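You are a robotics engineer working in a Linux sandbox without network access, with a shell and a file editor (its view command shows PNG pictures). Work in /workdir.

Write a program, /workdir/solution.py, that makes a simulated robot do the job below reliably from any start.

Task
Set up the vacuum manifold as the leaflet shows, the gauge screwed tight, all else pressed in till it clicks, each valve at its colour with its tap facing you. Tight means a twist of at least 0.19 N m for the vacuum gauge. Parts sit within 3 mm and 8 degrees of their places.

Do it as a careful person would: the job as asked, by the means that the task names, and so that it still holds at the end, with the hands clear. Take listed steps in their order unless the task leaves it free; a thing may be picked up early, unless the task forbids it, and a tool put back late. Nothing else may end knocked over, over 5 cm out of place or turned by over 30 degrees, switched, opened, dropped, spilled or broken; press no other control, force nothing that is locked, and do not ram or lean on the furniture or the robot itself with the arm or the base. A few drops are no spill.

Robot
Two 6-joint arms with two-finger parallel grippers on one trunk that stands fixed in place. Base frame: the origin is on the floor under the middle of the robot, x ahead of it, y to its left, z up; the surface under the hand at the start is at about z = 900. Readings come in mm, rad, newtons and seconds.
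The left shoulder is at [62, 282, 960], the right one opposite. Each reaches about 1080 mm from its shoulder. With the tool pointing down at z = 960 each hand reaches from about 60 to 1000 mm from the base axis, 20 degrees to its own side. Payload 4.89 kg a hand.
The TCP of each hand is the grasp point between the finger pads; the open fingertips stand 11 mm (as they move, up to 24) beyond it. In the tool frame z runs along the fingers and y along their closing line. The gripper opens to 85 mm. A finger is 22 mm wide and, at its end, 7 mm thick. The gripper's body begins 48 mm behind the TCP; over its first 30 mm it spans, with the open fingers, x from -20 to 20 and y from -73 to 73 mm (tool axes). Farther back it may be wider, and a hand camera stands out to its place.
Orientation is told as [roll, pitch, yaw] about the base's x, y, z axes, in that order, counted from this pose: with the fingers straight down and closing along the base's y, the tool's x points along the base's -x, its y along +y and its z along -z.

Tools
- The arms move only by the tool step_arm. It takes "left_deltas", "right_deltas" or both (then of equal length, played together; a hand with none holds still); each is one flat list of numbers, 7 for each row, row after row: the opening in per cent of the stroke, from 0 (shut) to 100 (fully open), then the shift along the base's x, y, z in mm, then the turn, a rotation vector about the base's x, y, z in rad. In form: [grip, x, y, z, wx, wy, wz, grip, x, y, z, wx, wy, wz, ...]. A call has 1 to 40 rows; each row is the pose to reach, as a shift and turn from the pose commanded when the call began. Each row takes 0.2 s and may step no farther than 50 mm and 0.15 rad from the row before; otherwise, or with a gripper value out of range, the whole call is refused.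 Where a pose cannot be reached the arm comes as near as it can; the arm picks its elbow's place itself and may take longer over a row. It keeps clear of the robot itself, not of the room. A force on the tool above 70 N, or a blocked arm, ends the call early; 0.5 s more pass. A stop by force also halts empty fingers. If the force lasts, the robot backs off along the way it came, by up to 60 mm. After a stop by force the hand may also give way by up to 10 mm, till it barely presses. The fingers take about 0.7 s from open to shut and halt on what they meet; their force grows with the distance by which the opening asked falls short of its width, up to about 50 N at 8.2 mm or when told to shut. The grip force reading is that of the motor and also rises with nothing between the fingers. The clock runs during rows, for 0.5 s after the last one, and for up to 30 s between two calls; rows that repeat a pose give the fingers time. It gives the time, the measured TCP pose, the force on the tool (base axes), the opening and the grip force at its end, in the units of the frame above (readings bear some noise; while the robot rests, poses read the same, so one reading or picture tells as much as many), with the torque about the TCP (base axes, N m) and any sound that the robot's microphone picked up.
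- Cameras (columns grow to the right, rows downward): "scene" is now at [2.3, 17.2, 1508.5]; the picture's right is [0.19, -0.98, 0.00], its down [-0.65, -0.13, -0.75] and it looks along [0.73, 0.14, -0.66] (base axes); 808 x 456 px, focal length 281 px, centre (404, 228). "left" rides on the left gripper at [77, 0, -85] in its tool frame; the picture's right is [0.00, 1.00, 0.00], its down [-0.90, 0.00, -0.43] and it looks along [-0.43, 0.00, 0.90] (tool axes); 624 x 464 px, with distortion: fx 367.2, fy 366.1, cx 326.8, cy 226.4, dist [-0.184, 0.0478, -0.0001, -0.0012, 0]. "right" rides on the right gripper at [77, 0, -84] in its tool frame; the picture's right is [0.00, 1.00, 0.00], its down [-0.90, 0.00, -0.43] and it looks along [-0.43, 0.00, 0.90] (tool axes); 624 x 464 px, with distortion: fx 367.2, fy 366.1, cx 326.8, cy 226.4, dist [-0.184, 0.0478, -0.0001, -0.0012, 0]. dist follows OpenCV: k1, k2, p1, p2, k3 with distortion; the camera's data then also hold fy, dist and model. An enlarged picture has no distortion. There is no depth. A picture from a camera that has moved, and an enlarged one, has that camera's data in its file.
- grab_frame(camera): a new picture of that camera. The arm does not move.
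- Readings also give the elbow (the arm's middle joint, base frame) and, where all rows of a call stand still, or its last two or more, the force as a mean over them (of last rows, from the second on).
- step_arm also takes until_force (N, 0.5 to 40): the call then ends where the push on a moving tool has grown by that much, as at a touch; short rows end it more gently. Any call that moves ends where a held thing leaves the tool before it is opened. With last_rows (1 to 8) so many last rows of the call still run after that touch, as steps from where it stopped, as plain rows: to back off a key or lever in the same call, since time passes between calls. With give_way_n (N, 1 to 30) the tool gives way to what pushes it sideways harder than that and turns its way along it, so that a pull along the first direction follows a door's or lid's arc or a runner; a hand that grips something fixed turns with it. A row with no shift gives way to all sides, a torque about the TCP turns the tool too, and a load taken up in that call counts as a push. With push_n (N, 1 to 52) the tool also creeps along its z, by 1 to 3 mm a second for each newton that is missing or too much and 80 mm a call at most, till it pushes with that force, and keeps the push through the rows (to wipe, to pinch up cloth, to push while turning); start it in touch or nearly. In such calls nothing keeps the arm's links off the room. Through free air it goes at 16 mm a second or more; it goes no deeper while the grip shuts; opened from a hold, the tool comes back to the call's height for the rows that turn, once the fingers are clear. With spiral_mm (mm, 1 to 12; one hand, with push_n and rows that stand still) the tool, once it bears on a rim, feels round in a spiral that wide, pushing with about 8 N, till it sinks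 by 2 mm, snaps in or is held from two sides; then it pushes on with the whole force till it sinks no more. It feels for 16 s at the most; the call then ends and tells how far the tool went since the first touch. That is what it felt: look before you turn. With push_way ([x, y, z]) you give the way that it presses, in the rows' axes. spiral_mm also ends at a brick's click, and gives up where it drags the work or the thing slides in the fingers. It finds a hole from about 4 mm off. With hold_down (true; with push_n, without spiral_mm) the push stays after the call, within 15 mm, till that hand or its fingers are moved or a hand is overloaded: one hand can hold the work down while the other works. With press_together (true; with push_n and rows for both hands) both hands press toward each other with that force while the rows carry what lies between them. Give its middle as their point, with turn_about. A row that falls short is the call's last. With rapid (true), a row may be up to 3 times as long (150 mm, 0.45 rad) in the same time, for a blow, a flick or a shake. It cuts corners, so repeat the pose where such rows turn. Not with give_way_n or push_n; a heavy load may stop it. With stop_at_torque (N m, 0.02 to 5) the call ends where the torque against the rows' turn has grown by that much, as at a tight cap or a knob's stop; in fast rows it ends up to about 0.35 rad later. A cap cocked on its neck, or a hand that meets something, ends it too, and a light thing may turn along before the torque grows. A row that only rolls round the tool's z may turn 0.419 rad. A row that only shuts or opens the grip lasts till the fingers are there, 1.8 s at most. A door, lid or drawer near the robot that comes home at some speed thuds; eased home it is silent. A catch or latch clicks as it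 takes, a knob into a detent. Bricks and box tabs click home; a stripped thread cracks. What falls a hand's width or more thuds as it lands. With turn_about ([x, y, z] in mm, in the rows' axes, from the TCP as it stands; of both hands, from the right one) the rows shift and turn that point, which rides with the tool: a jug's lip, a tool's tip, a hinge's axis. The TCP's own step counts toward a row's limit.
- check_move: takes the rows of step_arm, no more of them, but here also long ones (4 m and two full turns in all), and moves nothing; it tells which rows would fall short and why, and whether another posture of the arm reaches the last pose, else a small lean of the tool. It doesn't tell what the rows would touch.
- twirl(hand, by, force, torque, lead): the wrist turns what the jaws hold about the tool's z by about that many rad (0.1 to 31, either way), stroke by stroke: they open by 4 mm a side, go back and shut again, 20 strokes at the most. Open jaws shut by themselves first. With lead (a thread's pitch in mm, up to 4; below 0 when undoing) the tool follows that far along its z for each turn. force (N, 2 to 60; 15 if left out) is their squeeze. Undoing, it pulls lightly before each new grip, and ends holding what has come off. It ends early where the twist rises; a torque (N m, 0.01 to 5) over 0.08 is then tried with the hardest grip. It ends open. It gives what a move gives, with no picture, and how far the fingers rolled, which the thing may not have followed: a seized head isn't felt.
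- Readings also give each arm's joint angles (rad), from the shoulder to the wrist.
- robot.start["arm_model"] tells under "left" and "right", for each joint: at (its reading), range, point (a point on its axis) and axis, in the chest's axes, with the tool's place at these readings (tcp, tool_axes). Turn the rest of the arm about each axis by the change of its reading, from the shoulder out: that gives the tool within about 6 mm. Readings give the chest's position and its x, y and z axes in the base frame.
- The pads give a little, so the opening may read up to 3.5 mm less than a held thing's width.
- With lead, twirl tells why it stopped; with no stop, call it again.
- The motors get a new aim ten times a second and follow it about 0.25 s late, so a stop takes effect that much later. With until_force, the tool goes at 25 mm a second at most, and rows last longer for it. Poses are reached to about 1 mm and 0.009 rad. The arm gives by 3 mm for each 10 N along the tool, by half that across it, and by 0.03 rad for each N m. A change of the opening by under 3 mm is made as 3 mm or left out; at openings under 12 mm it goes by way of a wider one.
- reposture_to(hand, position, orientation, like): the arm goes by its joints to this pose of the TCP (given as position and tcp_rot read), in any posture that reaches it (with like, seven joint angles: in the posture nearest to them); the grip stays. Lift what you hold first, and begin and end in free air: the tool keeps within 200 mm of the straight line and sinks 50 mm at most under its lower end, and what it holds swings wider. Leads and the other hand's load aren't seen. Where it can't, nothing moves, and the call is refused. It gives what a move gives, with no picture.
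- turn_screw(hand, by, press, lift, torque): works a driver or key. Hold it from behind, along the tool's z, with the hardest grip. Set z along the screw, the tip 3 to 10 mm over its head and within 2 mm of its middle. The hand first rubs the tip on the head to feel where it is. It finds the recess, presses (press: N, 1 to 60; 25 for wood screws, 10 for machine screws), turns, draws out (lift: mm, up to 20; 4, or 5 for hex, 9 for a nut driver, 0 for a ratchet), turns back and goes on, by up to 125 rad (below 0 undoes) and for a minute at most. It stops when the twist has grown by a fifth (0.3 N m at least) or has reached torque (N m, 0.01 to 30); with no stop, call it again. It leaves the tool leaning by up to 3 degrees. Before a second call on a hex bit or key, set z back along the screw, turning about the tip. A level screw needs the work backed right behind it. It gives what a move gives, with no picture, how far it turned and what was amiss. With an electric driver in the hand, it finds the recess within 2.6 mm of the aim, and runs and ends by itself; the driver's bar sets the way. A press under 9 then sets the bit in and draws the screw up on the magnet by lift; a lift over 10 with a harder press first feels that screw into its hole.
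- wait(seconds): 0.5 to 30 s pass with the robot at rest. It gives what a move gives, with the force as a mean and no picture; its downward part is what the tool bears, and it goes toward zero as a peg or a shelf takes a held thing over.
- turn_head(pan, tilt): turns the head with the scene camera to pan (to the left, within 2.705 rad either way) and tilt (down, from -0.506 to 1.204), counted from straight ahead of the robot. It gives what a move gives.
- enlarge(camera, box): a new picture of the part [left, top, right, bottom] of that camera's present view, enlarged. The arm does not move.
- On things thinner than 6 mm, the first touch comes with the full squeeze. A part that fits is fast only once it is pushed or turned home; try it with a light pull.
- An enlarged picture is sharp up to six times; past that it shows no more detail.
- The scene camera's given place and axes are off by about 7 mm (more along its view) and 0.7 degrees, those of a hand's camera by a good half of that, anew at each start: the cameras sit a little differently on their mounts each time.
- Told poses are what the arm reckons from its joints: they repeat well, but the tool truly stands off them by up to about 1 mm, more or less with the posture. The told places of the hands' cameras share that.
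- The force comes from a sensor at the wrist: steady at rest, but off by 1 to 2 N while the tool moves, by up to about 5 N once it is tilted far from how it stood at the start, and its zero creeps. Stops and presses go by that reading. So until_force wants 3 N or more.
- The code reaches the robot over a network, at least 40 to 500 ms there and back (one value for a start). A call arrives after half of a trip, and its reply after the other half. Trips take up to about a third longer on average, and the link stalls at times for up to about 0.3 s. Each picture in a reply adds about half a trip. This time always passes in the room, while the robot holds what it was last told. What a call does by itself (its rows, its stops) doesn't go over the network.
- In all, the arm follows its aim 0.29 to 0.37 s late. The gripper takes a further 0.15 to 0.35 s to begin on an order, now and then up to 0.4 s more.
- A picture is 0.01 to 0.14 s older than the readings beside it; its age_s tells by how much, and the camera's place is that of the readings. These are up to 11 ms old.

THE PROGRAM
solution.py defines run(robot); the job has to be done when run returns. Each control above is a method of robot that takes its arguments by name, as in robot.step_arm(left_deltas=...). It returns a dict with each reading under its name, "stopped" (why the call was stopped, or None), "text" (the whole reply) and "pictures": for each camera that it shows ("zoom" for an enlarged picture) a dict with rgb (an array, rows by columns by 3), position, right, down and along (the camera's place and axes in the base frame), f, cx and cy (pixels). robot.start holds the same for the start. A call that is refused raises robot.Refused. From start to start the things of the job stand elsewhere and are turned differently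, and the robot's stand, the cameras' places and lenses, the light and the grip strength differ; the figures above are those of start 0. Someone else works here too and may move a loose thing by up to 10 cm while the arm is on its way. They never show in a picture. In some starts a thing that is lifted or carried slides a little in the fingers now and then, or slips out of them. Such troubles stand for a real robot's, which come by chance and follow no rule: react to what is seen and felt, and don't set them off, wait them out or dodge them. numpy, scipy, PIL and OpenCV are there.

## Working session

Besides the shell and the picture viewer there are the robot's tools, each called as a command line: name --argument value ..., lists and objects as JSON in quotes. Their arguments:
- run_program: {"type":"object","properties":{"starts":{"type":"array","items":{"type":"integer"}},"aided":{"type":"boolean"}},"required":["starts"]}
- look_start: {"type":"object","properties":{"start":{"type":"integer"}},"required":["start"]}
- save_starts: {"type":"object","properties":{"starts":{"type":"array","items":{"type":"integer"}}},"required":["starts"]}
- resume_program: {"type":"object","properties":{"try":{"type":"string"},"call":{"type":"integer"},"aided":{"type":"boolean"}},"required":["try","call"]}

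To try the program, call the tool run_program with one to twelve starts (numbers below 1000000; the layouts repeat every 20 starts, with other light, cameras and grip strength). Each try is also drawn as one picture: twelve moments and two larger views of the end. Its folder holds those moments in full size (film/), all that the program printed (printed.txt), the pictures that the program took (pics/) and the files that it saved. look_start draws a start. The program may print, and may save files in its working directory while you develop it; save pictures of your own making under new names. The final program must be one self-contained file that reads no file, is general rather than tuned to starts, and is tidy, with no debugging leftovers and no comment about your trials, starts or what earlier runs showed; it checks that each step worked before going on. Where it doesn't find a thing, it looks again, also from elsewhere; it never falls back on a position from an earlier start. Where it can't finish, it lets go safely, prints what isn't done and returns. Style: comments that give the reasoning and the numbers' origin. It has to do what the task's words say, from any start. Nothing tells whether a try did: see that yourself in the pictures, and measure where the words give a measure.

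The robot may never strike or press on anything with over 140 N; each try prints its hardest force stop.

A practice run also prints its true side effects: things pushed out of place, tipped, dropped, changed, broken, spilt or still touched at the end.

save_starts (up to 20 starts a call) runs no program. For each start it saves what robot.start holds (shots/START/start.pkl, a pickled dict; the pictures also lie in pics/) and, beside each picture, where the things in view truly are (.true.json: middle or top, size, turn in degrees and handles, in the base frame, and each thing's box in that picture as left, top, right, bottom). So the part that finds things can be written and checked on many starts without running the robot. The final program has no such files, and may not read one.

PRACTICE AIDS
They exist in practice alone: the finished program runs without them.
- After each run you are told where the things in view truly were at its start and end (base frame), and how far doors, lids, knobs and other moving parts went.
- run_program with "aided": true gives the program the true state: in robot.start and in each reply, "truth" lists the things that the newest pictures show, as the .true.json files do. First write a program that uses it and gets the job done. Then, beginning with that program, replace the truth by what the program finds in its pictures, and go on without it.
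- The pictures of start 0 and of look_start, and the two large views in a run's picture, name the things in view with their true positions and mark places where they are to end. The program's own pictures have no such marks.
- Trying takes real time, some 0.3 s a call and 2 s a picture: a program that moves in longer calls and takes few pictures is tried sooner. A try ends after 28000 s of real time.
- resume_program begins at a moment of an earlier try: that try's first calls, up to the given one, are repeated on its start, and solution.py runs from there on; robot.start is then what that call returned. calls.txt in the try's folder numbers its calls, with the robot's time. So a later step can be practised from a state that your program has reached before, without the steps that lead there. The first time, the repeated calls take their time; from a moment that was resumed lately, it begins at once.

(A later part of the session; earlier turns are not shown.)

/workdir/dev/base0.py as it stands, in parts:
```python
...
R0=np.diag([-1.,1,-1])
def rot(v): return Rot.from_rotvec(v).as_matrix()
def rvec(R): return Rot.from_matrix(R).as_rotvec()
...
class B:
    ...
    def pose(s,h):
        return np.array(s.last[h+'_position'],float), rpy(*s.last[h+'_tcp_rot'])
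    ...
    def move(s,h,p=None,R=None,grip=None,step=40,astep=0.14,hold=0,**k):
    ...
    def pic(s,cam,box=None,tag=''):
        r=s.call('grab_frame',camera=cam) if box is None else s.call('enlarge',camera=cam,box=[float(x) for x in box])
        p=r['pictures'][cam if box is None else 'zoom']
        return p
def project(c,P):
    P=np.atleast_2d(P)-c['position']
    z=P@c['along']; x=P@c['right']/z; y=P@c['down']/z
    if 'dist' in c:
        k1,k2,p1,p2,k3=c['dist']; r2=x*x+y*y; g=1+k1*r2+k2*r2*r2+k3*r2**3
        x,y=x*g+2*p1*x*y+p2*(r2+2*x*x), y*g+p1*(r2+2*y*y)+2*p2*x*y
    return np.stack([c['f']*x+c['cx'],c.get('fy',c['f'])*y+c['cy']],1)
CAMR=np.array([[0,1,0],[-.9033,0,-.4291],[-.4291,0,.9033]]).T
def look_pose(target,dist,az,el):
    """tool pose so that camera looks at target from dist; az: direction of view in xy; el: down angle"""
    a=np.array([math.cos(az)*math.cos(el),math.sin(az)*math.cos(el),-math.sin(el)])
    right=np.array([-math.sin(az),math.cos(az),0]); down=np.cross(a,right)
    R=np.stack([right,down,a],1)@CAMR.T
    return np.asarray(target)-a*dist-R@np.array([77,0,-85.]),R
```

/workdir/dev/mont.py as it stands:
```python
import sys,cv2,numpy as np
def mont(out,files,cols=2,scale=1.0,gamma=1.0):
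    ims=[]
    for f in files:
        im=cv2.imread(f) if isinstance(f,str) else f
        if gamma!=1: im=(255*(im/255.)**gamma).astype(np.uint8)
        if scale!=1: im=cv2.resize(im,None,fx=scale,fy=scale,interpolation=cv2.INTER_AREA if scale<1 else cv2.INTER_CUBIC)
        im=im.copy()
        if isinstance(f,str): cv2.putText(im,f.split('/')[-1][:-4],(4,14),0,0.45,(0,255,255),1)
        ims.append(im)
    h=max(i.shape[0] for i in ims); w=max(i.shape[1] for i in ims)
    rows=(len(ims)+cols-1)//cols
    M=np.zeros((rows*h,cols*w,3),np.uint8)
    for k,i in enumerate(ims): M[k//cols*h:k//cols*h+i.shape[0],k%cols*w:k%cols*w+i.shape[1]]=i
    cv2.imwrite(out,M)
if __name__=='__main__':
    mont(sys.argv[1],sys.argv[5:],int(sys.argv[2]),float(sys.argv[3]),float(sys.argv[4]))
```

run_program --starts '[0]'

```text
start 0: the program ran to its end; ended at 45 s after 26 calls; force stops 0; side effects: none; picture: runs/004_start0/film.png
truly, at the start (base frame, mm): vacuum gauge middle [657.0, -248.0, 950.0], turned -90.0 degrees; luer stopper middle [635.0, 515.0, 911.0], turned 25.0 degrees; luer stopper middle [709.0, 73.0, 911.0], turned -106.0 degrees; red luer valve middle [661.0, 306.0, 912.0], turned -45.0 degrees; yellow luer valve middle [617.0, 465.0, 931.0], turned -90.0 degrees; green luer valve middle [687.0, 465.0, 931.0], turned -90.0 degrees; blue luer valve middle [557.0, 349.0, 912.0], turned 72.0 degrees; binding column middle [622.0, -140.0, 942.0], turned -90.0 degrees; binding column middle [622.0, -190.0, 942.0], turned -90.0 degrees; binding column middle [692.0, -140.0, 942.0], turned -90.0 degrees; binding column middle [692.0, -190.0, 942.0], turned -90.0 degrees; vacuum manifold middle [607.0, 108.0, 934.0], turned -90.0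 degrees; valve holder middle [657.0, 410.0, 912.0], turned -90.0 degrees; manifold tray middle [657.0, 110.0, 906.0], turned -90.0 degrees
truly, at the end (base frame, mm): vacuum gauge middle [657.0, -248.0, 950.0], turned -90.0 degrees; luer stopper middle [635.0, 515.0, 911.0], turned 25.0 degrees; luer stopper middle [709.0, 73.0, 911.0], turned -106.0 degrees; red luer valve middle [661.0, 306.0, 912.0], turned -45.0 degrees; yellow luer valve middle [617.0, 465.0, 931.0], turned -90.0 degrees; green luer valve middle [687.0, 465.0, 931.0], turned -90.0 degrees; blue luer valve middle [557.0, 349.0, 912.0], turned 72.0 degrees; binding column middle [622.0, -140.0, 942.0], turned -90.0 degrees; binding column middle [622.0, -190.0, 942.0], turned -90.0 degrees; binding column middle [692.0, -140.0, 942.0], turned -90.0 degrees; binding column middle [692.0, -190.0, 942.0], turned -90.0 degrees; vacuum manifold middle [607.0, 108.0, 934.0], turned -90.0 degrees; manifold tray middle [657.0, 110.0, 906.0], turned -90.0 degrees; column holder middle [657.0, -190.0, 921.0], turned -90.0 degrees; valve holder middle [657.0, 410.0, 912.0], turned -90.0 degrees
t=6.5 right p=[560.2, 0.2, 1099.7] rot=[0.0, 0.0, 0.0] F=[-0.5, -0.1, 0.6] T=[0.01, -0.07, 0.0] w=85.3 gf=0.1
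t=10.4 right p=[560.2, 0.2, 1099.7] rot=[0.0, 0.0, 0.0] F=[-0.2, -0.1, 0.7] T=[0.02, -0.02, 0.0] w=42.4 gf=0.0
t=14.0 right p=[560.3, 0.2, 1099.7] rot=[0.0, 0.0, 0.0] F=[-0.6, -0.1, 0.7] T=[0.01, -0.07, 0.0] w=14.3 gf=0.1
t=17.6 right p=[560.3, 0.2, 1099.8] rot=[0.0, 0.0, 0.0] F=[-0.4, -0.2, 0.5] T=[0.03, -0.05, 0.0] w=0.0 gf=40.3
every row is in reach
t=25.8 left p=[560.3, 212.6, 1195.2] rot=[0.005, -0.979, -1.573] F=[0.6, 1.1, 1.3] T=[0.04, -0.01, -0.06] w=85.3 gf=0.1
time_s: 25.8
left_position: [560.3, 212.6, 1195.2]
left_tcp_rot: [0.005, -0.979, -1.573]
left_wrist_force: [0.6, 1.1, 1.3]
left_torque: [0.04, -0.01, -0.06]
left_gripper_width: 85.3
left_gripper_force: 0.1
left_joint angles: [-0.258, -0.009, 0.0, 1.63, 1.262, 0.639, -2.012]
left_elbow: [58.0, 412.0, 1385.0]
right_position: [560.3, 0.1, 1099.8]
right_tcp_rot: [0.0, 0.0, 0.0]
right_wrist_force: [-1.0, 0.2, -0.6]
right_torque: [-0.05, -0.14, 0.01]
right_gripper_width: 14.8
right_gripper_force: 0.0
right_joint angles: [0.492, 0.354, 0.0, 1.258, 1.614, 1.571, 0.492]
right_elbow: [186.9, -344.0, 1359.0]
left joints allow a turn about the tool's z of: [1.047, -5.061]
chest position: [-0.0, -0.1, 960.1]
chest axes: [[1.0, -0.0001, 0.0], [0.0001, 1.0, 0.0], [0.0, 0.0, 1.0]]
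head pan, tilt: [0.192, 0.726]
```

```bash
cd /workdir/runs/004_start0/pics; ls *.png | tr '\n' ' '; R=($(ls *right.png)); Z=($(ls *zoom.png)); python3 /workdir/dev/mont.py /workdir/v/a.png 2 0.8 0.6 ${R[@]:1:4}; python3 /workdir/dev/mont.py /workdir/v/b.png 2 0.9 0.6 ${Z[@]:0:6}
```

```text
000_left.png 000_right.png 000_scene.png 005_right.png 007_right.png 010_right.png 012_right.png 017_zoom.png 018_zoom.png 020_scene.png 024_zoom.png 025_zoom.png 027_zoom.png 028_zoom.png 031_zoom.png 032_zoom.png 
```

View /workdir/v/a.png

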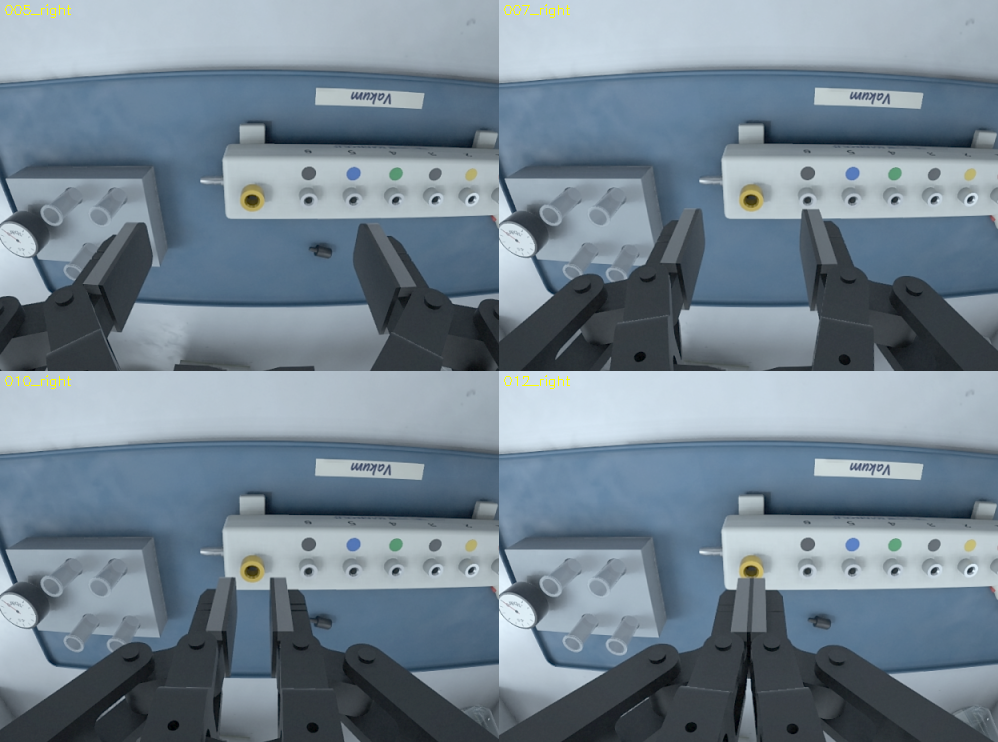

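View /workdir/v/b.png

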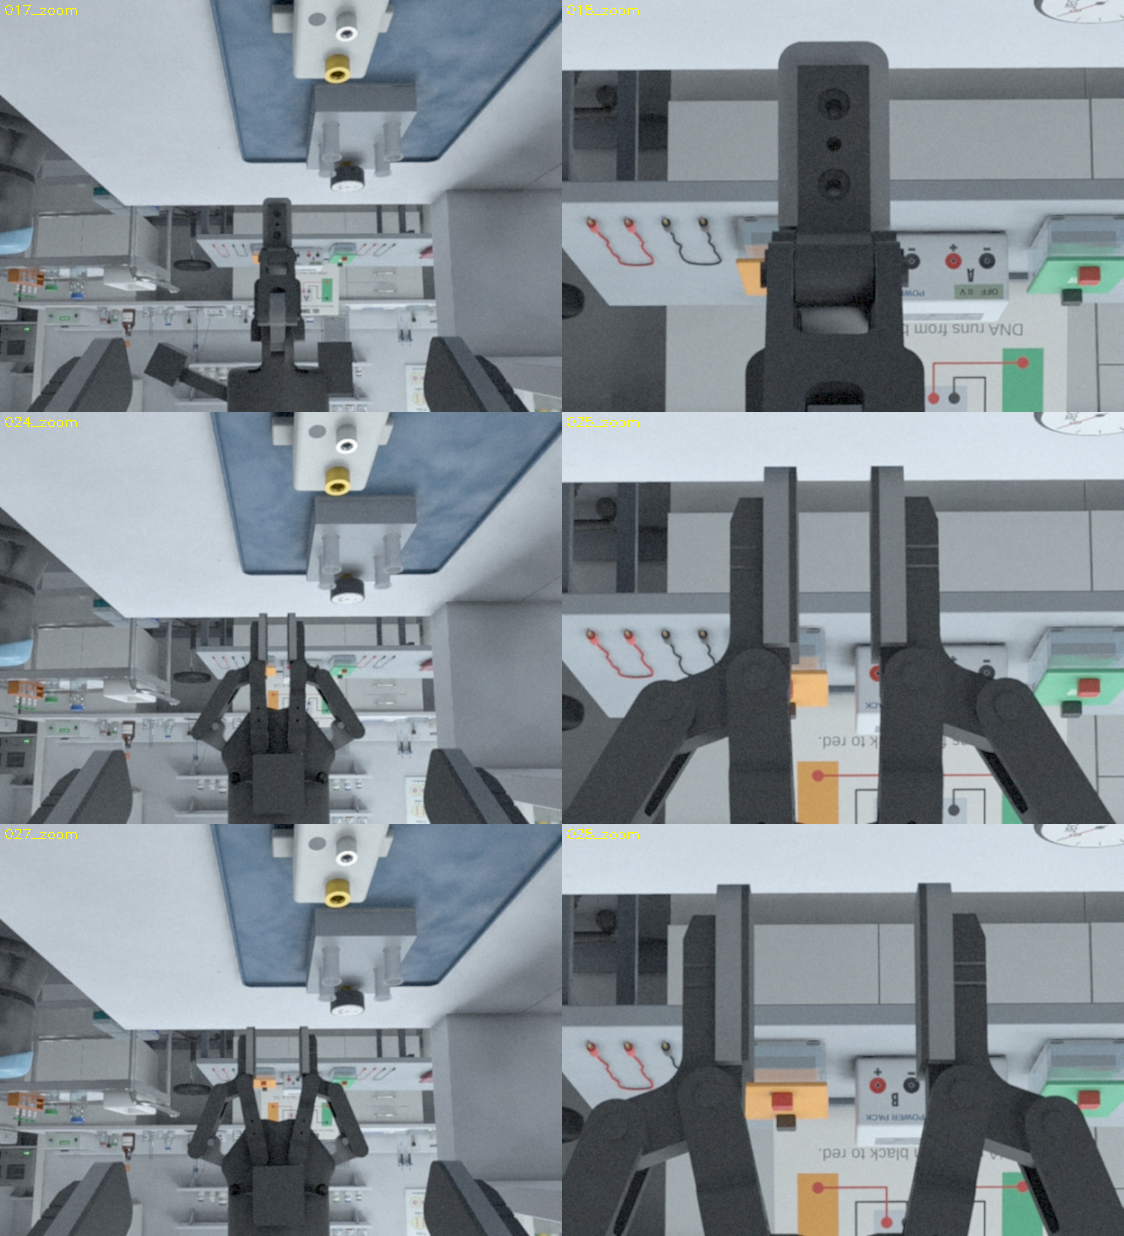

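```bash
cd /workdir; cat > dev/e3.py <<'EOF'
def zoom(b,h,P,half,log,tag):
    p,R=b.pose(h)
    c=dict(position=p+R@np.array([77,0,-85.]),right=R@CAMR[:,0],down=R@CAMR[:,1],along=R@CAMR[:,2],f=b.cam[h]['f'],fy=b.cam[h]['fy'],cx=b.cam[h]['cx'],cy=b.cam[h]['cy'],dist=b.cam[h]['dist'])
    u,v=project(c,P)[0]; w=max(52,c['f']*half/np.linalg.norm(P-c['position']))
    box=np.array([u-w,v-w*.7436,u+w,v+w*.7436]); box=np.clip(box,0,[624,464,624,464])
    q=b.pic(h,box); log.append(dict(tag=tag,h=h,pic=q,p=p,R=R,box=box,w=b.last[h+'_gripper_width'],q=b.last[h+'_joint angles']))
def run(robot):
    b=B(robot); b.cam=robot.start['pictures']; log=[]
    T={t['name']:np.array(t['centre']) for t in robot.start['truth']}
    M=T['vacuum manifold']+[0,0,25]
    for h,o,park in (('right','left',[450,500,1250]),('left','right',[450,-450,1250])):
        b.move(o,park,R0)
        b.move(h,[M[0]-60,M[1],1150],R0)
        for az,el,d in ((0,1.13,260),(0,1.55,220),(0,0.8,240),(1.57,1.13,230),(0.8,1.4,330),(-0.8,0.9,230),(-1.57,1.13,230),(-1.57,1.5,230)):
            p,R=look_pose(M,d,az,el)
            r=b.move(h,p,R,hold=2)
            zoom(b,h,M,125,log,'man')
            if h=='right' and d in(220,240):
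                zoom(b,h,M+[4,20,0],25,log,'port')
        b.move(h,[M[0]-60,M[1],1150],R0)
        b.move(h,[M[0]-200,M[1],1050],R0)
        for g in (100,50,17,0):
            r=b.move(h,grip=g,hold=6); p,R=b.pose(h)
            zoom(b,h,p+R@np.array([0,0,5]),25+g*.4,log,'fing')
        b.move(h,[M[0]-60,M[1],1200],R0,grip=100)
    pickle.dump(log,open('log.pkl','wb'))
EOF
cat dev/base0.py dev/e3.py > solution.py
```

```text
(no output)
```

run_program --starts '[0,5]' --aided true

```text
start 0: the program ran to its end; ended at 115 s after 60 calls; force stops 0; side effects: none; picture: runs/005_start0/film.png
truly, at the start (base frame, mm): vacuum gauge middle [657.0, -248.0, 950.0], turned -90.0 degrees; luer stopper middle [635.0, 515.0, 911.0], turned 25.0 degrees; luer stopper middle [709.0, 73.0, 911.0], turned -106.0 degrees; red luer valve middle [661.0, 306.0, 912.0], turned -45.0 degrees; yellow luer valve middle [617.0, 465.0, 931.0], turned -90.0 degrees; green luer valve middle [687.0, 465.0, 931.0], turned -90.0 degrees; blue luer valve middle [557.0, 349.0, 912.0], turned 72.0 degrees; binding column middle [622.0, -140.0, 942.0], turned -90.0 degrees; binding column middle [622.0, -190.0, 942.0], turned -90.0 degrees; binding column middle [692.0, -140.0, 942.0], turned -90.0 degrees; binding column middle [692.0, -190.0, 942.0], turned -90.0 degrees; vacuum manifold middle [607.0, 108.0, 934.0], turned -90.0 degrees; valve holder middle [657.0, 410.0, 912.0], turned -90.0 degrees; manifold tray middle [657.0, 110.0, 906.0], turned -90.0 degrees
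truly, at the end (base frame, mm): vacuum gauge middle [657.0, -248.0, 950.0], turned -90.0 degrees; luer stopper middle [635.0, 515.0, 911.0], turned 25.0 degrees; luer stopper middle [709.0, 73.0, 911.0], turned -106.0 degrees; red luer valve middle [661.0, 306.0, 912.0], turned -45.0 degrees; yellow luer valve middle [617.0, 465.0, 931.0], turned -90.0 degrees; green luer valve middle [687.0, 465.0, 931.0], turned -90.0 degrees; blue luer valve middle [557.0, 349.0, 912.0], turned 72.0 degrees; binding column middle [622.0, -140.0, 942.0], turned -90.0 degrees; binding column middle [622.0, -190.0, 942.0], turned -90.0 degrees; binding column middle [692.0, -140.0, 942.0], turned -90.0 degrees; binding column middle [692.0, -190.0, 942.0], turned -90.0 degrees; vacuum manifold middle [607.0, 108.0, 934.0], turned -90.0 degrees; manifold tray middle [657.0, 110.0, 906.0], turned -90.0 degrees; column holder middle [657.0, -190.0, 921.0], turned -90.0 degrees; valve holder middle [657.0, 410.0, 912.0], turned -90.0 degrees

start 5: the program ran to its end; ended at 91 s after 60 calls; force stops 0; side effects: none; picture: runs/005_start5/film.png
truly, at the start (base frame, mm): vacuum gauge middle [707.0, -248.0, 950.0], turned -90.0 degrees; luer stopper middle [743.0, 134.0, 911.0], turned -3.0 degrees; red luer valve middle [737.0, 410.0, 931.0], turned -90.0 degrees; yellow luer valve middle [627.0, 486.0, 912.0], turned 5.0 degrees; green luer valve middle [742.0, 513.0, 916.0], turned -138.0 degrees; blue luer valve middle [607.0, 431.0, 912.0], turned 154.0 degrees; binding column middle [672.0, -140.0, 942.0], turned -90.0 degrees; binding column middle [672.0, -190.0, 942.0], turned -90.0 degrees; binding column middle [742.0, -140.0, 942.0],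 turned -90.0 degrees; binding column middle [742.0, -190.0, 942.0], turned -90.0 degrees; column holder middle [707.0, -190.0, 921.0], turned -90.0 degrees; vacuum manifold middle [657.0, 108.0, 934.0], turned -90.0 degrees; valve holder middle [707.0, 410.0, 912.0], turned -90.0 degrees; manifold tray middle [707.0, 110.0, 906.0], turned -90.0 degrees
truly, at the end (base frame, mm): vacuum gauge middle [707.0, -248.0, 950.0], turned -90.0 degrees; luer stopper middle [770.0, 35.0, 911.0], turned -121.0 degrees; luer stopper middle [743.0, 134.0, 911.0], turned -3.0 degrees; red luer valve middle [737.0, 410.0, 931.0], turned -90.0 degrees; yellow luer valve middle [627.0, 486.0, 912.0], turned 5.0 degrees; green luer valve middle [742.0, 513.0, 916.0], turned -138.0 degrees; blue luer valve middle [607.0, 431.0, 912.0], turned 154.0 degrees; binding column middle [672.0, -140.0, 942.0], turned -90.0 degrees; binding column middle [672.0, -190.0, 942.0], turned -90.0 degrees; binding column middle [742.0, -140.0, 942.0], turned -90.0 degrees; binding column middle [742.0, -190.0, 942.0], turned -90.0 degrees; vacuum manifold middle [657.0, 108.0, 934.0], turned -90.0 degrees; manifold tray middle [707.0, 110.0, 906.0], turned -90.0 degrees; column holder middle [707.0, -190.0, 921.0], turned -90.0 degrees; valve holder middle [707.0, 410.0, 912.0], turned -90.0 degrees
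```

```bash
cd /workdir; ls runs/*; python3 -c "
import pickle,numpy as np
for i in range(20):
    s=pickle.load(open(f'shots/{i}/start.pkl','rb'))
    for h in ('left',):
        c=s['pictures'][h]; print(i,h,(c['position']-np.array(s[h+'_position'])).round(1),c['along'],c['right'],c['f'],c['fy'],c['cx'],c['cy'],c['dist'][:2],c['rgb'].shape, s['pictures']['scene']['f'], s['pictures']['scene']['position'])
" | cut -c1-250
```

```text
runs/002_start0:
calls.txt
film
film.png
pics
printed.txt
solution.py

runs/003_start0:
calls.txt
film
film.png
pics
printed.txt
solution.py

runs/004_start0:
calls.txt
film
film.png
pics
printed.txt
solution.py

runs/005_start0:
calls.txt
film
film.png
log.pkl
pics
printed.txt
solution.py

runs/005_start5:
calls.txt
film
film.png
log.pkl
pics
printed.txt
solution.py
0 left [-76.9   0.6  84.5] [ 4.291e-01 -8.000e-04 -9.033e-01] [-0.0018  1.     -0.0018] 367.2 366.1 326.8 226.4 [-0.184   0.0478] (464, 624, 3) 280.9 [   2.3   17.2 1508.5]
1 left [-76.7   0.5  84.4] [ 4.305e-01 -3.000e-04 -9.026e-01] [-2.e-04  1.e+00 -5.e-04] 367.2 366.1 326.8 226.4 [-0.184   0.0478] (464, 624, 3) 351.9 [   5.2    7.2 1511.5]
2 left [-76.7   0.   84.4] [ 4.291e-01 -2.000e-04 -9.032e-01] [ 0.e+00  1.e+00 -2.e-04] 367.2 366.1 326.8 226.4 [-0.184   0.0478] (464, 624, 3) 301.7 [   5.9   15.8 1515.3]
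3 left [-76.8  -0.2  84.4] [ 4.313e-01  1.000e-04 -9.022e-01] [6.e-04 1.e+00 5.e-04] 367.2 366.1 326.8 226.4 [-0.184   0.0478] (464, 624, 3) 343.5 [   5.1   18.  1514.5]
4 left [-76.8   0.1  84. ] [ 4.309e-01  6.000e-04 -9.025e-01] [-2.2e-03  1.0e+00 -3.0e-04] 367.2 366.1 326.8 226.4 [-0.184   0.0478] (464, 624, 3) 317.9 [   4.9   11.4 1511.7]
5 left [-77.1   0.2  83.9] [ 4.314e-01 -4.000e-04 -9.022e-01] [ 2.e-04  1.e+00 -3.e-04] 367.2 366.1 326.8 226.4 [-0.184   0.0478] (464, 624, 3) 272.9 [   4.4   12.8 1511.1]
6 left [-76.8  -0.2  84.3] [ 4.300e-01  7.000e-04 -9.028e-01] [-5.e-04  1.e+00  5.e-04] 367.2 366.1 326.8 226.4 [-0.184   0.0478] (464, 624, 3) 284.1 [   4.1    5.6 1509. ]
7 left [-76.9  -0.3  84.4] [ 4.293e-01 -1.000e-04 -9.032e-01] [-8.e-04  1.e+00 -4.e-04] 367.2 366.1 326.8 226.4 [-0.184   0.0478] (464, 624, 3) 279.9 [   3.6    4.9 1508. ]
8 left [-76.7   0.1  84.2] [ 0.4308 -0.0016 -0.9024] [ 5.0e-04  1.0e+00 -1.4e-03] 367.2 366.1 326.8 226.4 [-0.184   0.0478] (464, 624, 3) 319.9 [   7.5    8.4 1516.9]
9 left [-77.   -0.2  84.4] [ 0.4297  0.0016 -0.903 ] [-3.3e-03  1.0e+00  2.0e-04] 367.2 366.1 326.8 226.4 [-0.184   0.0478] (464, 624, 3) 293.2 [   4.1    5.8 1508.9]
10 left [-76.9   0.1  84.2] [ 4.307e-01  5.000e-04 -9.025e-01] [-8.e-04  1.e+00  2.e-04] 367.2 366.1 326.8 226.4 [-0.184   0.0478] (464, 624, 3) 334.8 [   5.8    7.1 1512.7]
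11 left [-76.8  -0.1  84.2] [ 4.310e-01  5.000e-04 -9.024e-01] [7.e-04 1.e+00 9.e-04] 367.2 366.1 326.8 226.4 [-0.184   0.0478] (464, 624, 3) 316.0 [   6.9    8.4 1515.3]
12 left [-76.9   0.1  84.5] [ 0.4301 -0.0019 -0.9028] [ 4.e-04  1.e+00 -2.e-03] 367.2 366.1 326.8 226.4 [-0.184   0.0478] (464, 624, 3) 376.3 [   6.8   11.3 1516. ]
13 left [-78.   -0.1  83.8] [ 4.297e-01  3.000e-04 -9.030e-01] [4.e-04 1.e+00 6.e-04] 367.2 366.1 326.8 226.4 [-0.184   0.0478] (464, 624, 3) 292.3 [   7.8    9.3 1517.9]
14 left [-76.5   0.5  84.4] [ 0.4306 -0.0013 -0.9025] [ 1.8e-03  1.0e+00 -6.0e-04] 367.2 366.1 326.8 226.4 [-0.184   0.0478] (464, 624, 3) 312.7 [   5.7    9.1 1513. ]
15 left [-78.6   0.4  83.3] [ 0.4311 -0.0015 -0.9023] [ 0.0012  1.     -0.0012] 367.2 366.1 326.8 226.4 [-0.184   0.0478] (464, 624, 3) 321.6 [   6.8    9.2 1515.5]
16 left [-76.7   0.   84.5] [ 0.4296  0.0012 -0.903 ] [0.001  1.     0.0019] 367.2 366.1 326.8 226.4 [-0.184   0.0478] (464, 624, 3) 327.9 [   4.3    4.6 1509.2]
17 left [-76.8  -0.3  84.2] [ 0.4306  0.0021 -0.9026] [-2.0e-04  1.0e+00  2.2e-03] 367.2 366.1 326.8 226.4 [-0.184   0.0478] (464, 624, 3) 360.1 [   3.8    7.3 1508.8]
18 left [-76.9   0.7  84.4] [ 0.4301 -0.0013 -0.9027] [ 1.6e-03  1.0e+00 -6.0e-04] 367.2 366.1 326.8 226.4 [-0.184   0.0478] (464, 624, 3) 281.2 [   5.4    3.7 1511.5]
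19 left [-76.6   0.2  84.3] [ 0.4298 -0.0022 -0.9029] [ 0.001   1.     -0.0019] 367.2 366.1 326.8 226.4 [-0.184   0.0478] (464, 624, 3) 297.0 [   4.2    3.8 1509.1]
```

```bash
cd /workdir; cat > /tmp/a.py <<'EOF'
import pickle,numpy as np,sys,cv2
sys.path.insert(0,'dev')
from base0 import *
from mont import mont
L=pickle.load(open('runs/005_start5/log.pkl','rb'))
for l in L:
    c=l['pic']; Rc=np.stack([c['right'],c['down'],c['along']],1)
    print(l['tag'],l['h'],(l['R'].T@(c['position']-l['p'])).round(2),rvec(CAMR.T@l['R'].T@Rc).round(4),c['f'],c['cx'],c['cy'],c['rgb'].shape,l['box'].round(0))
mont('v/a.png',[l['pic']['rgb'][...,::-1] for l in L[:14]],4,0.55)
EOF
python3 /tmp/a.py
```

```text
man right [ 76.3  -0.6 -84.7] [-0.0017 -0.001   0.001 ] 594.4 310.0 230.2 (458, 624, 3) [151.  94. 504. 357.]
man right [ 76.35  -0.49 -84.77] [-0.0017 -0.0012  0.0012] 532.4 309.0 213.7 (458, 624, 3) [134.  91. 522. 380.]
port right [ 76.45  -0.49 -84.75] [-0.0015 -0.0014  0.0011] 2143.2 122.2 139.9 (458, 624, 3) [307. 203. 411. 280.]
man right [ 76.33  -0.6  -83.86] [-0.0007 -0.0009  0.0002] 541.8 310.6 227.6 (458, 624, 3) [136.  85. 518. 369.]
port right [ 76.33  -0.6  -83.86] [-0.0005 -0.0009  0.0002] 2140.5 131.6 198.7 (458, 624, 3) [305. 193. 409. 270.]
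man right [ 77.18  -0.81 -84.49] [-0.0005 -0.0012  0.0018] 513.2 311.3 231.0 (458, 624, 3) [126.  76. 527. 374.]
man right [ 76.98  -0.96 -84.98] [-0.0002 -0.0009  0.0017] 624.3 314.8 247.2 (458, 624, 3) [156.  91. 494. 343.]
man right [ 75.49  -0.16 -84.77] [-0.0003 -0.0015  0.0014] 517.5 312.6 227.8 (458, 624, 3) [127.  79. 525. 375.]
man right [ 76.57   0.65 -84.55] [-0.002  -0.0004  0.001 ] 515.6 308.8 231.0 (458, 624, 3) [129.  77. 527. 374.]
man right [ 76.39   0.91 -84.32] [-0.0023 -0.0011  0.0016] 515.6 313.3 228.7 (458, 624, 3) [126.  78. 525. 375.]
fing right [ 76.17  -0.4  -84.75] [-0.001  -0.0008  0.0016] 493.1 310.5 81.5 (458, 624, 3) [125. 174. 528. 464.]
fing right [ 76.27  -0.4  -84.75] [-0.001  -0.0009  0.0016] 740.5 310.9 12.3 (458, 624, 3) [187. 220. 466. 428.]
fing right [ 76.27  -0.4  -84.75] [-0.001  -0.0008  0.0016] 1071.0 311.2 -71.6 (458, 624, 3) [228. 251. 425. 397.]
fing right [ 76.27  -0.4  -84.75] [-0.001  -0.0008  0.0016] 1373.4 311.3 -150.8 (458, 624, 3) [249. 267. 404. 382.]
man left [ 76.99  -0.   -84.06] [-0.0021 -0.0011  0.0019] 594.4 310.2 228.2 (458, 624, 3) [151.  96. 504. 358.]
man left [ 77.26   0.26 -84.25] [-0.0026  0.0004  0.0017] 487.3 309.8 231.0 (458, 624, 3) [118.  70. 536. 381.]
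man left [ 76.67   0.3  -84.19] [-0.0015 -0.0022  0.0011] 543.7 311.6 229.9 (458, 624, 3) [136.  84. 517. 368.]
man left [ 76.77   0.2  -84.15] [-0.002  -0.0014  0.0011] 514.2 311.0 228.2 (458, 624, 3) [127.  78. 527. 376.]
man left [ 76.91   0.4  -84.23] [-0.0019 -0.0016  0.001 ] 777.5 311.3 225.1 (458, 624, 3) [188. 125. 466. 331.]
man left [ 7.738e+01 -4.000e-02 -8.426e+01] [-0.0027 -0.002   0.0016] 515.1 313.3 230.6 (458, 624, 3) [126.  77. 525. 374.]
man left [ 77.17  -0.11 -84.15] [-0.003  -0.0012  0.0014] 515.3 310.2 229.5 (458, 624, 3) [128.  78. 527. 374.]
man left [ 76.8   -0.13 -84.27] [-0.0028  0.0001  0.0024] 515.1 310.7 229.6 (458, 624, 3) [127.  78. 527. 374.]
fing left [ 76.72   0.2  -84.12] [-0.0013 -0.0015  0.0019] 493.1 310.5 81.5 (458, 624, 3) [125. 174. 528. 464.]
fing left [ 76.72   0.2  -84.12] [-0.0014 -0.0015  0.0019] 740.5 310.9 12.3 (458, 624, 3) [187. 220. 466. 428.]
fing left [ 76.72   0.2  -84.12] [-0.0014 -0.0015  0.0019] 1071.0 311.2 -71.6 (458, 624, 3) [228. 251. 425. 397.]
fing left [ 76.72   0.2  -84.12] [-0.0014 -0.0015  0.002 ] 1373.4 311.3 -150.8 (458, 624, 3) [249. 267. 404. 382.]
```

View /workdir/v/a.png

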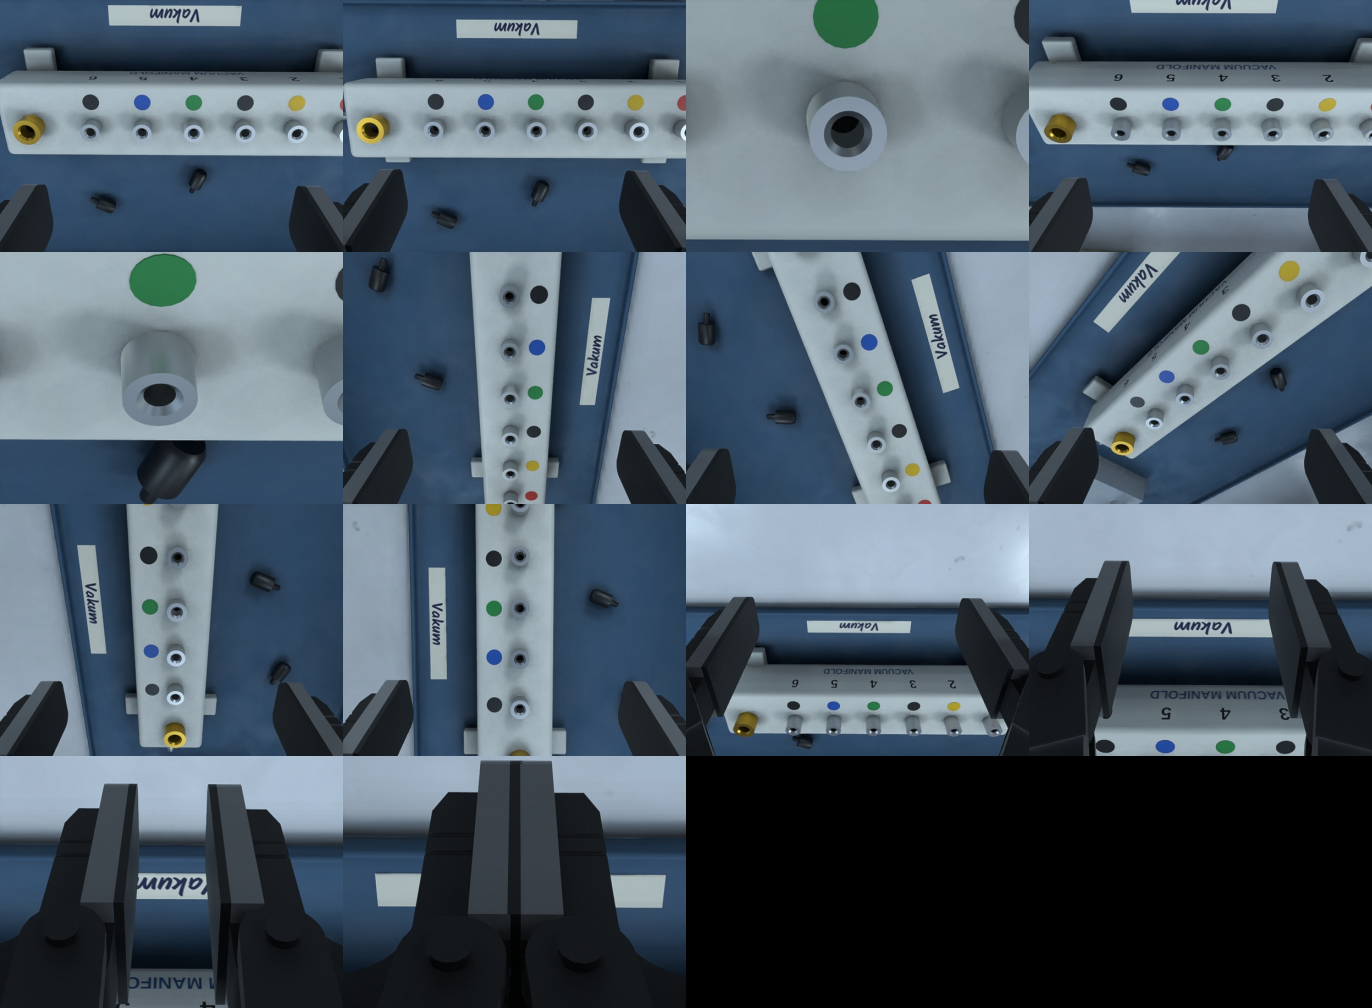

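```bash
cd /workdir; cat > /tmp/ba.py <<'EOF'
import pickle,numpy as np,sys,cv2
sys.path.insert(0,'dev')
from base0 import *
from scipy.optimize import least_squares
def blobs(rgb):
    im=cv2.GaussianBlur(rgb.astype(np.float32),(0,0),0.7)+4
    r,g,b=im[...,0],im[...,1],im[...,2]
    sc={'red':np.log(r/np.maximum(g,b))-0.3,'yellow':np.log(np.minimum(r,g*1.15)/b)-0.45,'green':np.log(g/np.maximum(r,b))-0.2,'blue':np.log(b/np.maximum(r,g))-0.5}
    out={}
    for k,s in sc.items():
        n,lab,st,ce=cv2.connectedComponentsWithStats((s>0).astype(np.uint8))
        out[k]=[]
        for i in range(1,n):
            x,y,w,h,a=st[i]
            if a<60 or a>4000 or x<4 or y<4 or x+w>620 or y+h>454: continue
            m=(lab==i).astype(np.uint8); big=cv2.dilate(m,np.ones((5,5))); ring=cv2.dilate(m,np.ones((9,9)))-big
            fg=np.median(im[cv2.erode(m,np.ones((3,3)))>0],0); bg=np.median(im[ring>0],0)
            al=np.clip(((im-bg)@(fg-bg))/((fg-bg)@(fg-bg)),0,1); al=np.clip((al-.25)*2,0,1)*big
            ys,xs=np.mgrid[:im.shape[0],:im.shape[1]]
            out[k].append(np.array([(al*xs).sum()/al.sum(),(al*ys).sum()/al.sum(),al.sum()]))
    return out
for run,M in (('runs/005_start0',np.array([607,108,934.])),('runs/005_start5',np.array([657,108,934.]))):
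  L=pickle.load(open(run+'/log.pkl','rb'))
  for h in('right','left'):
    obs=[]
    for l in L:
        if l['h']!=h or l['tag']!='man': continue
        B=blobs(l['pic']['rgb'])
        for j,(k,dy) in enumerate((('red',140),('yellow',100),('green',20),('blue',-20))):
            uv=project(l['pic'],M+[-17,dy,18])[0]
            c=[b for b in B[k] if np.linalg.norm(b[:2]-uv)<40]
            if c: obs.append((l,j,c[0]))
    for src in('cam','tcp'):
      for off in (0,0.5):
        def res(x):
            o=[]
            for l,j,b in obs:
                c=l['pic']
                if src=='cam': Rc=np.stack([c['right'],c['down'],c['along']],1); C=c['position']
                else: Rc=l['R']@CAMR; C=l['p']+l['R']@[76.8,0,-84.3]
                C=C+Rc@CAMR.T@x[:3]; Rc=Rc@rot(x[3:6])
                q=Rc.T@(M+x[6+3*j:9+3*j]-C)
                o+=list((q[:2]/q[2]-(b[:2]+off-[c['cx'],c['cy']])/c['f'])*q[2])
            return np.array(o)
        s=least_squares(res,np.r_[np.zeros(6),[[-17,d,18] for d in(140,100,20,-20)][0],[-17,100,18],[-17,20,18],[-17,-20,18]],loss='soft_l1',f_scale=.3)
        print(run[-6:],h,src,off,len(obs),'rms %.2f'%np.sqrt((s.fun**2).mean()),s.x[:3].round(2),np.degrees(s.x[3:6]).round(2),s.x[6:].round(1).tolist())
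EOF
python3 /tmp/ba.py
```

```text
start0 right cam 0 24 rms 0.12 [-3.28  2.44 -0.84] [-0.05  0.3  -0.71] [-18.6, 135.8, 18.4, -18.1, 95.7, 18.2, -17.2, 15.3, 18.5, -16.7, -24.8, 18.6]
start0 right cam 0.5 24 rms 0.12 [-3.3   2.25 -0.42] [-0.04  0.29 -0.72] [-18.6, 135.5, 18.5, -18.1, 95.5, 18.2, -17.2, 15.3, 18.5, -16.6, -24.8, 18.6]
start0 right tcp 0 24 rms 0.17 [-6.    2.16  1.  ] [ 0.33  0.4  -1.27] [-19.8, 139.1, 13.9, -18.7, 96.1, 17.5, -17.2, 16.7, 17.9, -16.3, -23.0, 17.9]
start0 right tcp 0.5 24 rms 0.17 [-5.98  1.96  1.34] [  90.23  103.69 -334.22] [-19.8, 138.8, 14.0, -18.7, 96.0, 17.5, -17.1, 16.6, 17.9, -16.3, -23.0, 17.9]
start0 left cam 0 25 rms 0.23 [-0.59 -0.26 -6.82] [-0.29  0.18  0.24] [-17.5, 137.5, 17.0, -17.4, 97.2, 17.4, -17.3, 16.9, 17.7, -17.3, -23.1, 17.6]
start0 left cam 0.5 25 rms 0.22 [-0.42 -0.51 -6.61] [-0.29  0.18  0.22] [-17.6, 137.3, 17.1, -17.5, 97.1, 17.4, -17.4, 16.9, 17.6, -17.3, -23.1, 17.5]
start0 left tcp 0 25 rms 0.17 [-0.82 -0.04 -6.74] [-0.38  0.19 -0.52] [-18.6, 136.6, 18.5, -18.1, 96.7, 18.3, -17.1, 16.8, 18.4, -16.6, -23.1, 18.3]
start0 left tcp 0.5 25 rms 0.17 [-0.68 -0.27 -6.49] [-0.37  0.19 -0.56] [-18.7, 136.4, 18.6, -18.2, 96.6, 18.3, -17.1, 16.8, 18.3, -16.5, -23.1, 18.3]
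start5 right cam 0 23 rms 0.10 [-2.85  0.6   3.52] [ 0.2  -0.2   0.27] [-13.5, 116.4, 36.4, -15.0, 96.3, 18.8, -16.0, 16.4, 18.8, -16.5, -23.5, 18.8]
start5 right cam 0.5 23 rms 0.10 [-2.92  0.41  3.86] [ 0.24 -0.2   0.27] [-15.7, 151.2, 4.9, -15.1, 96.1, 18.8, -16.0, 16.4, 18.8, -16.5, -23.4, 18.8]
start5 right tcp 0 23 rms 0.16 [-5.05 -0.87  6.87] [ 0.24  0.11 -0.98] [-23.5, 196.1, -37.8, -17.8, 94.8, 18.8, -16.9, 16.3, 19.1, -16.4, -22.8, 19.1]
start5 right tcp 0.5 23 rms 0.16 [-5.1  -1.06  7.18] [ 0.27  0.1  -0.99] [-19.3, 143.4, 9.8, -17.8, 94.7, 18.8, -16.9, 16.3, 19.1, -16.4, -22.8, 19.1]
start5 left cam 0 24 rms 0.10 [-4.64 -0.15  4.98] [-0.1  -0.09  0.12] [-16.0, 137.3, 17.5, -16.2, 97.0, 18.4, -16.7, 17.5, 18.4, -17.0, -22.3, 18.4]
start5 left cam 0.5 24 rms 0.10 [-4.49 -0.38  5.14] [-0.1  -0.08  0.1 ] [-16.1, 137.2, 17.7, -16.3, 97.0, 18.4, -16.8, 17.4, 18.4, -17.0, -22.3, 18.4]
start5 left tcp 0 24 rms 0.11 [-3.48 -0.33  2.39] [-0.2  -0.08 -0.3 ] [-17.3, 138.1, 18.2, -17.1, 97.9, 18.1, -17.0, 17.5, 18.4, -16.9, -22.7, 18.4]
start5 left tcp 0.5 24 rms 0.11 [-3.34 -0.57  2.58] [-0.19 -0.08 -0.31] [-17.3, 137.9, 18.3, -17.2, 97.9, 18.1, -17.0, 17.5, 18.4, -16.9, -22.7, 18.4]
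numpy/_core/fromnumeric.py:3860: RuntimeWarning: Mean of empty slice.
  return _methods._mean(a, axis=axis, dtype=dtype,
numpy/_core/_methods.py:136: RuntimeWarning: invalid value encountered in divide
  ret = um.true_divide(
```

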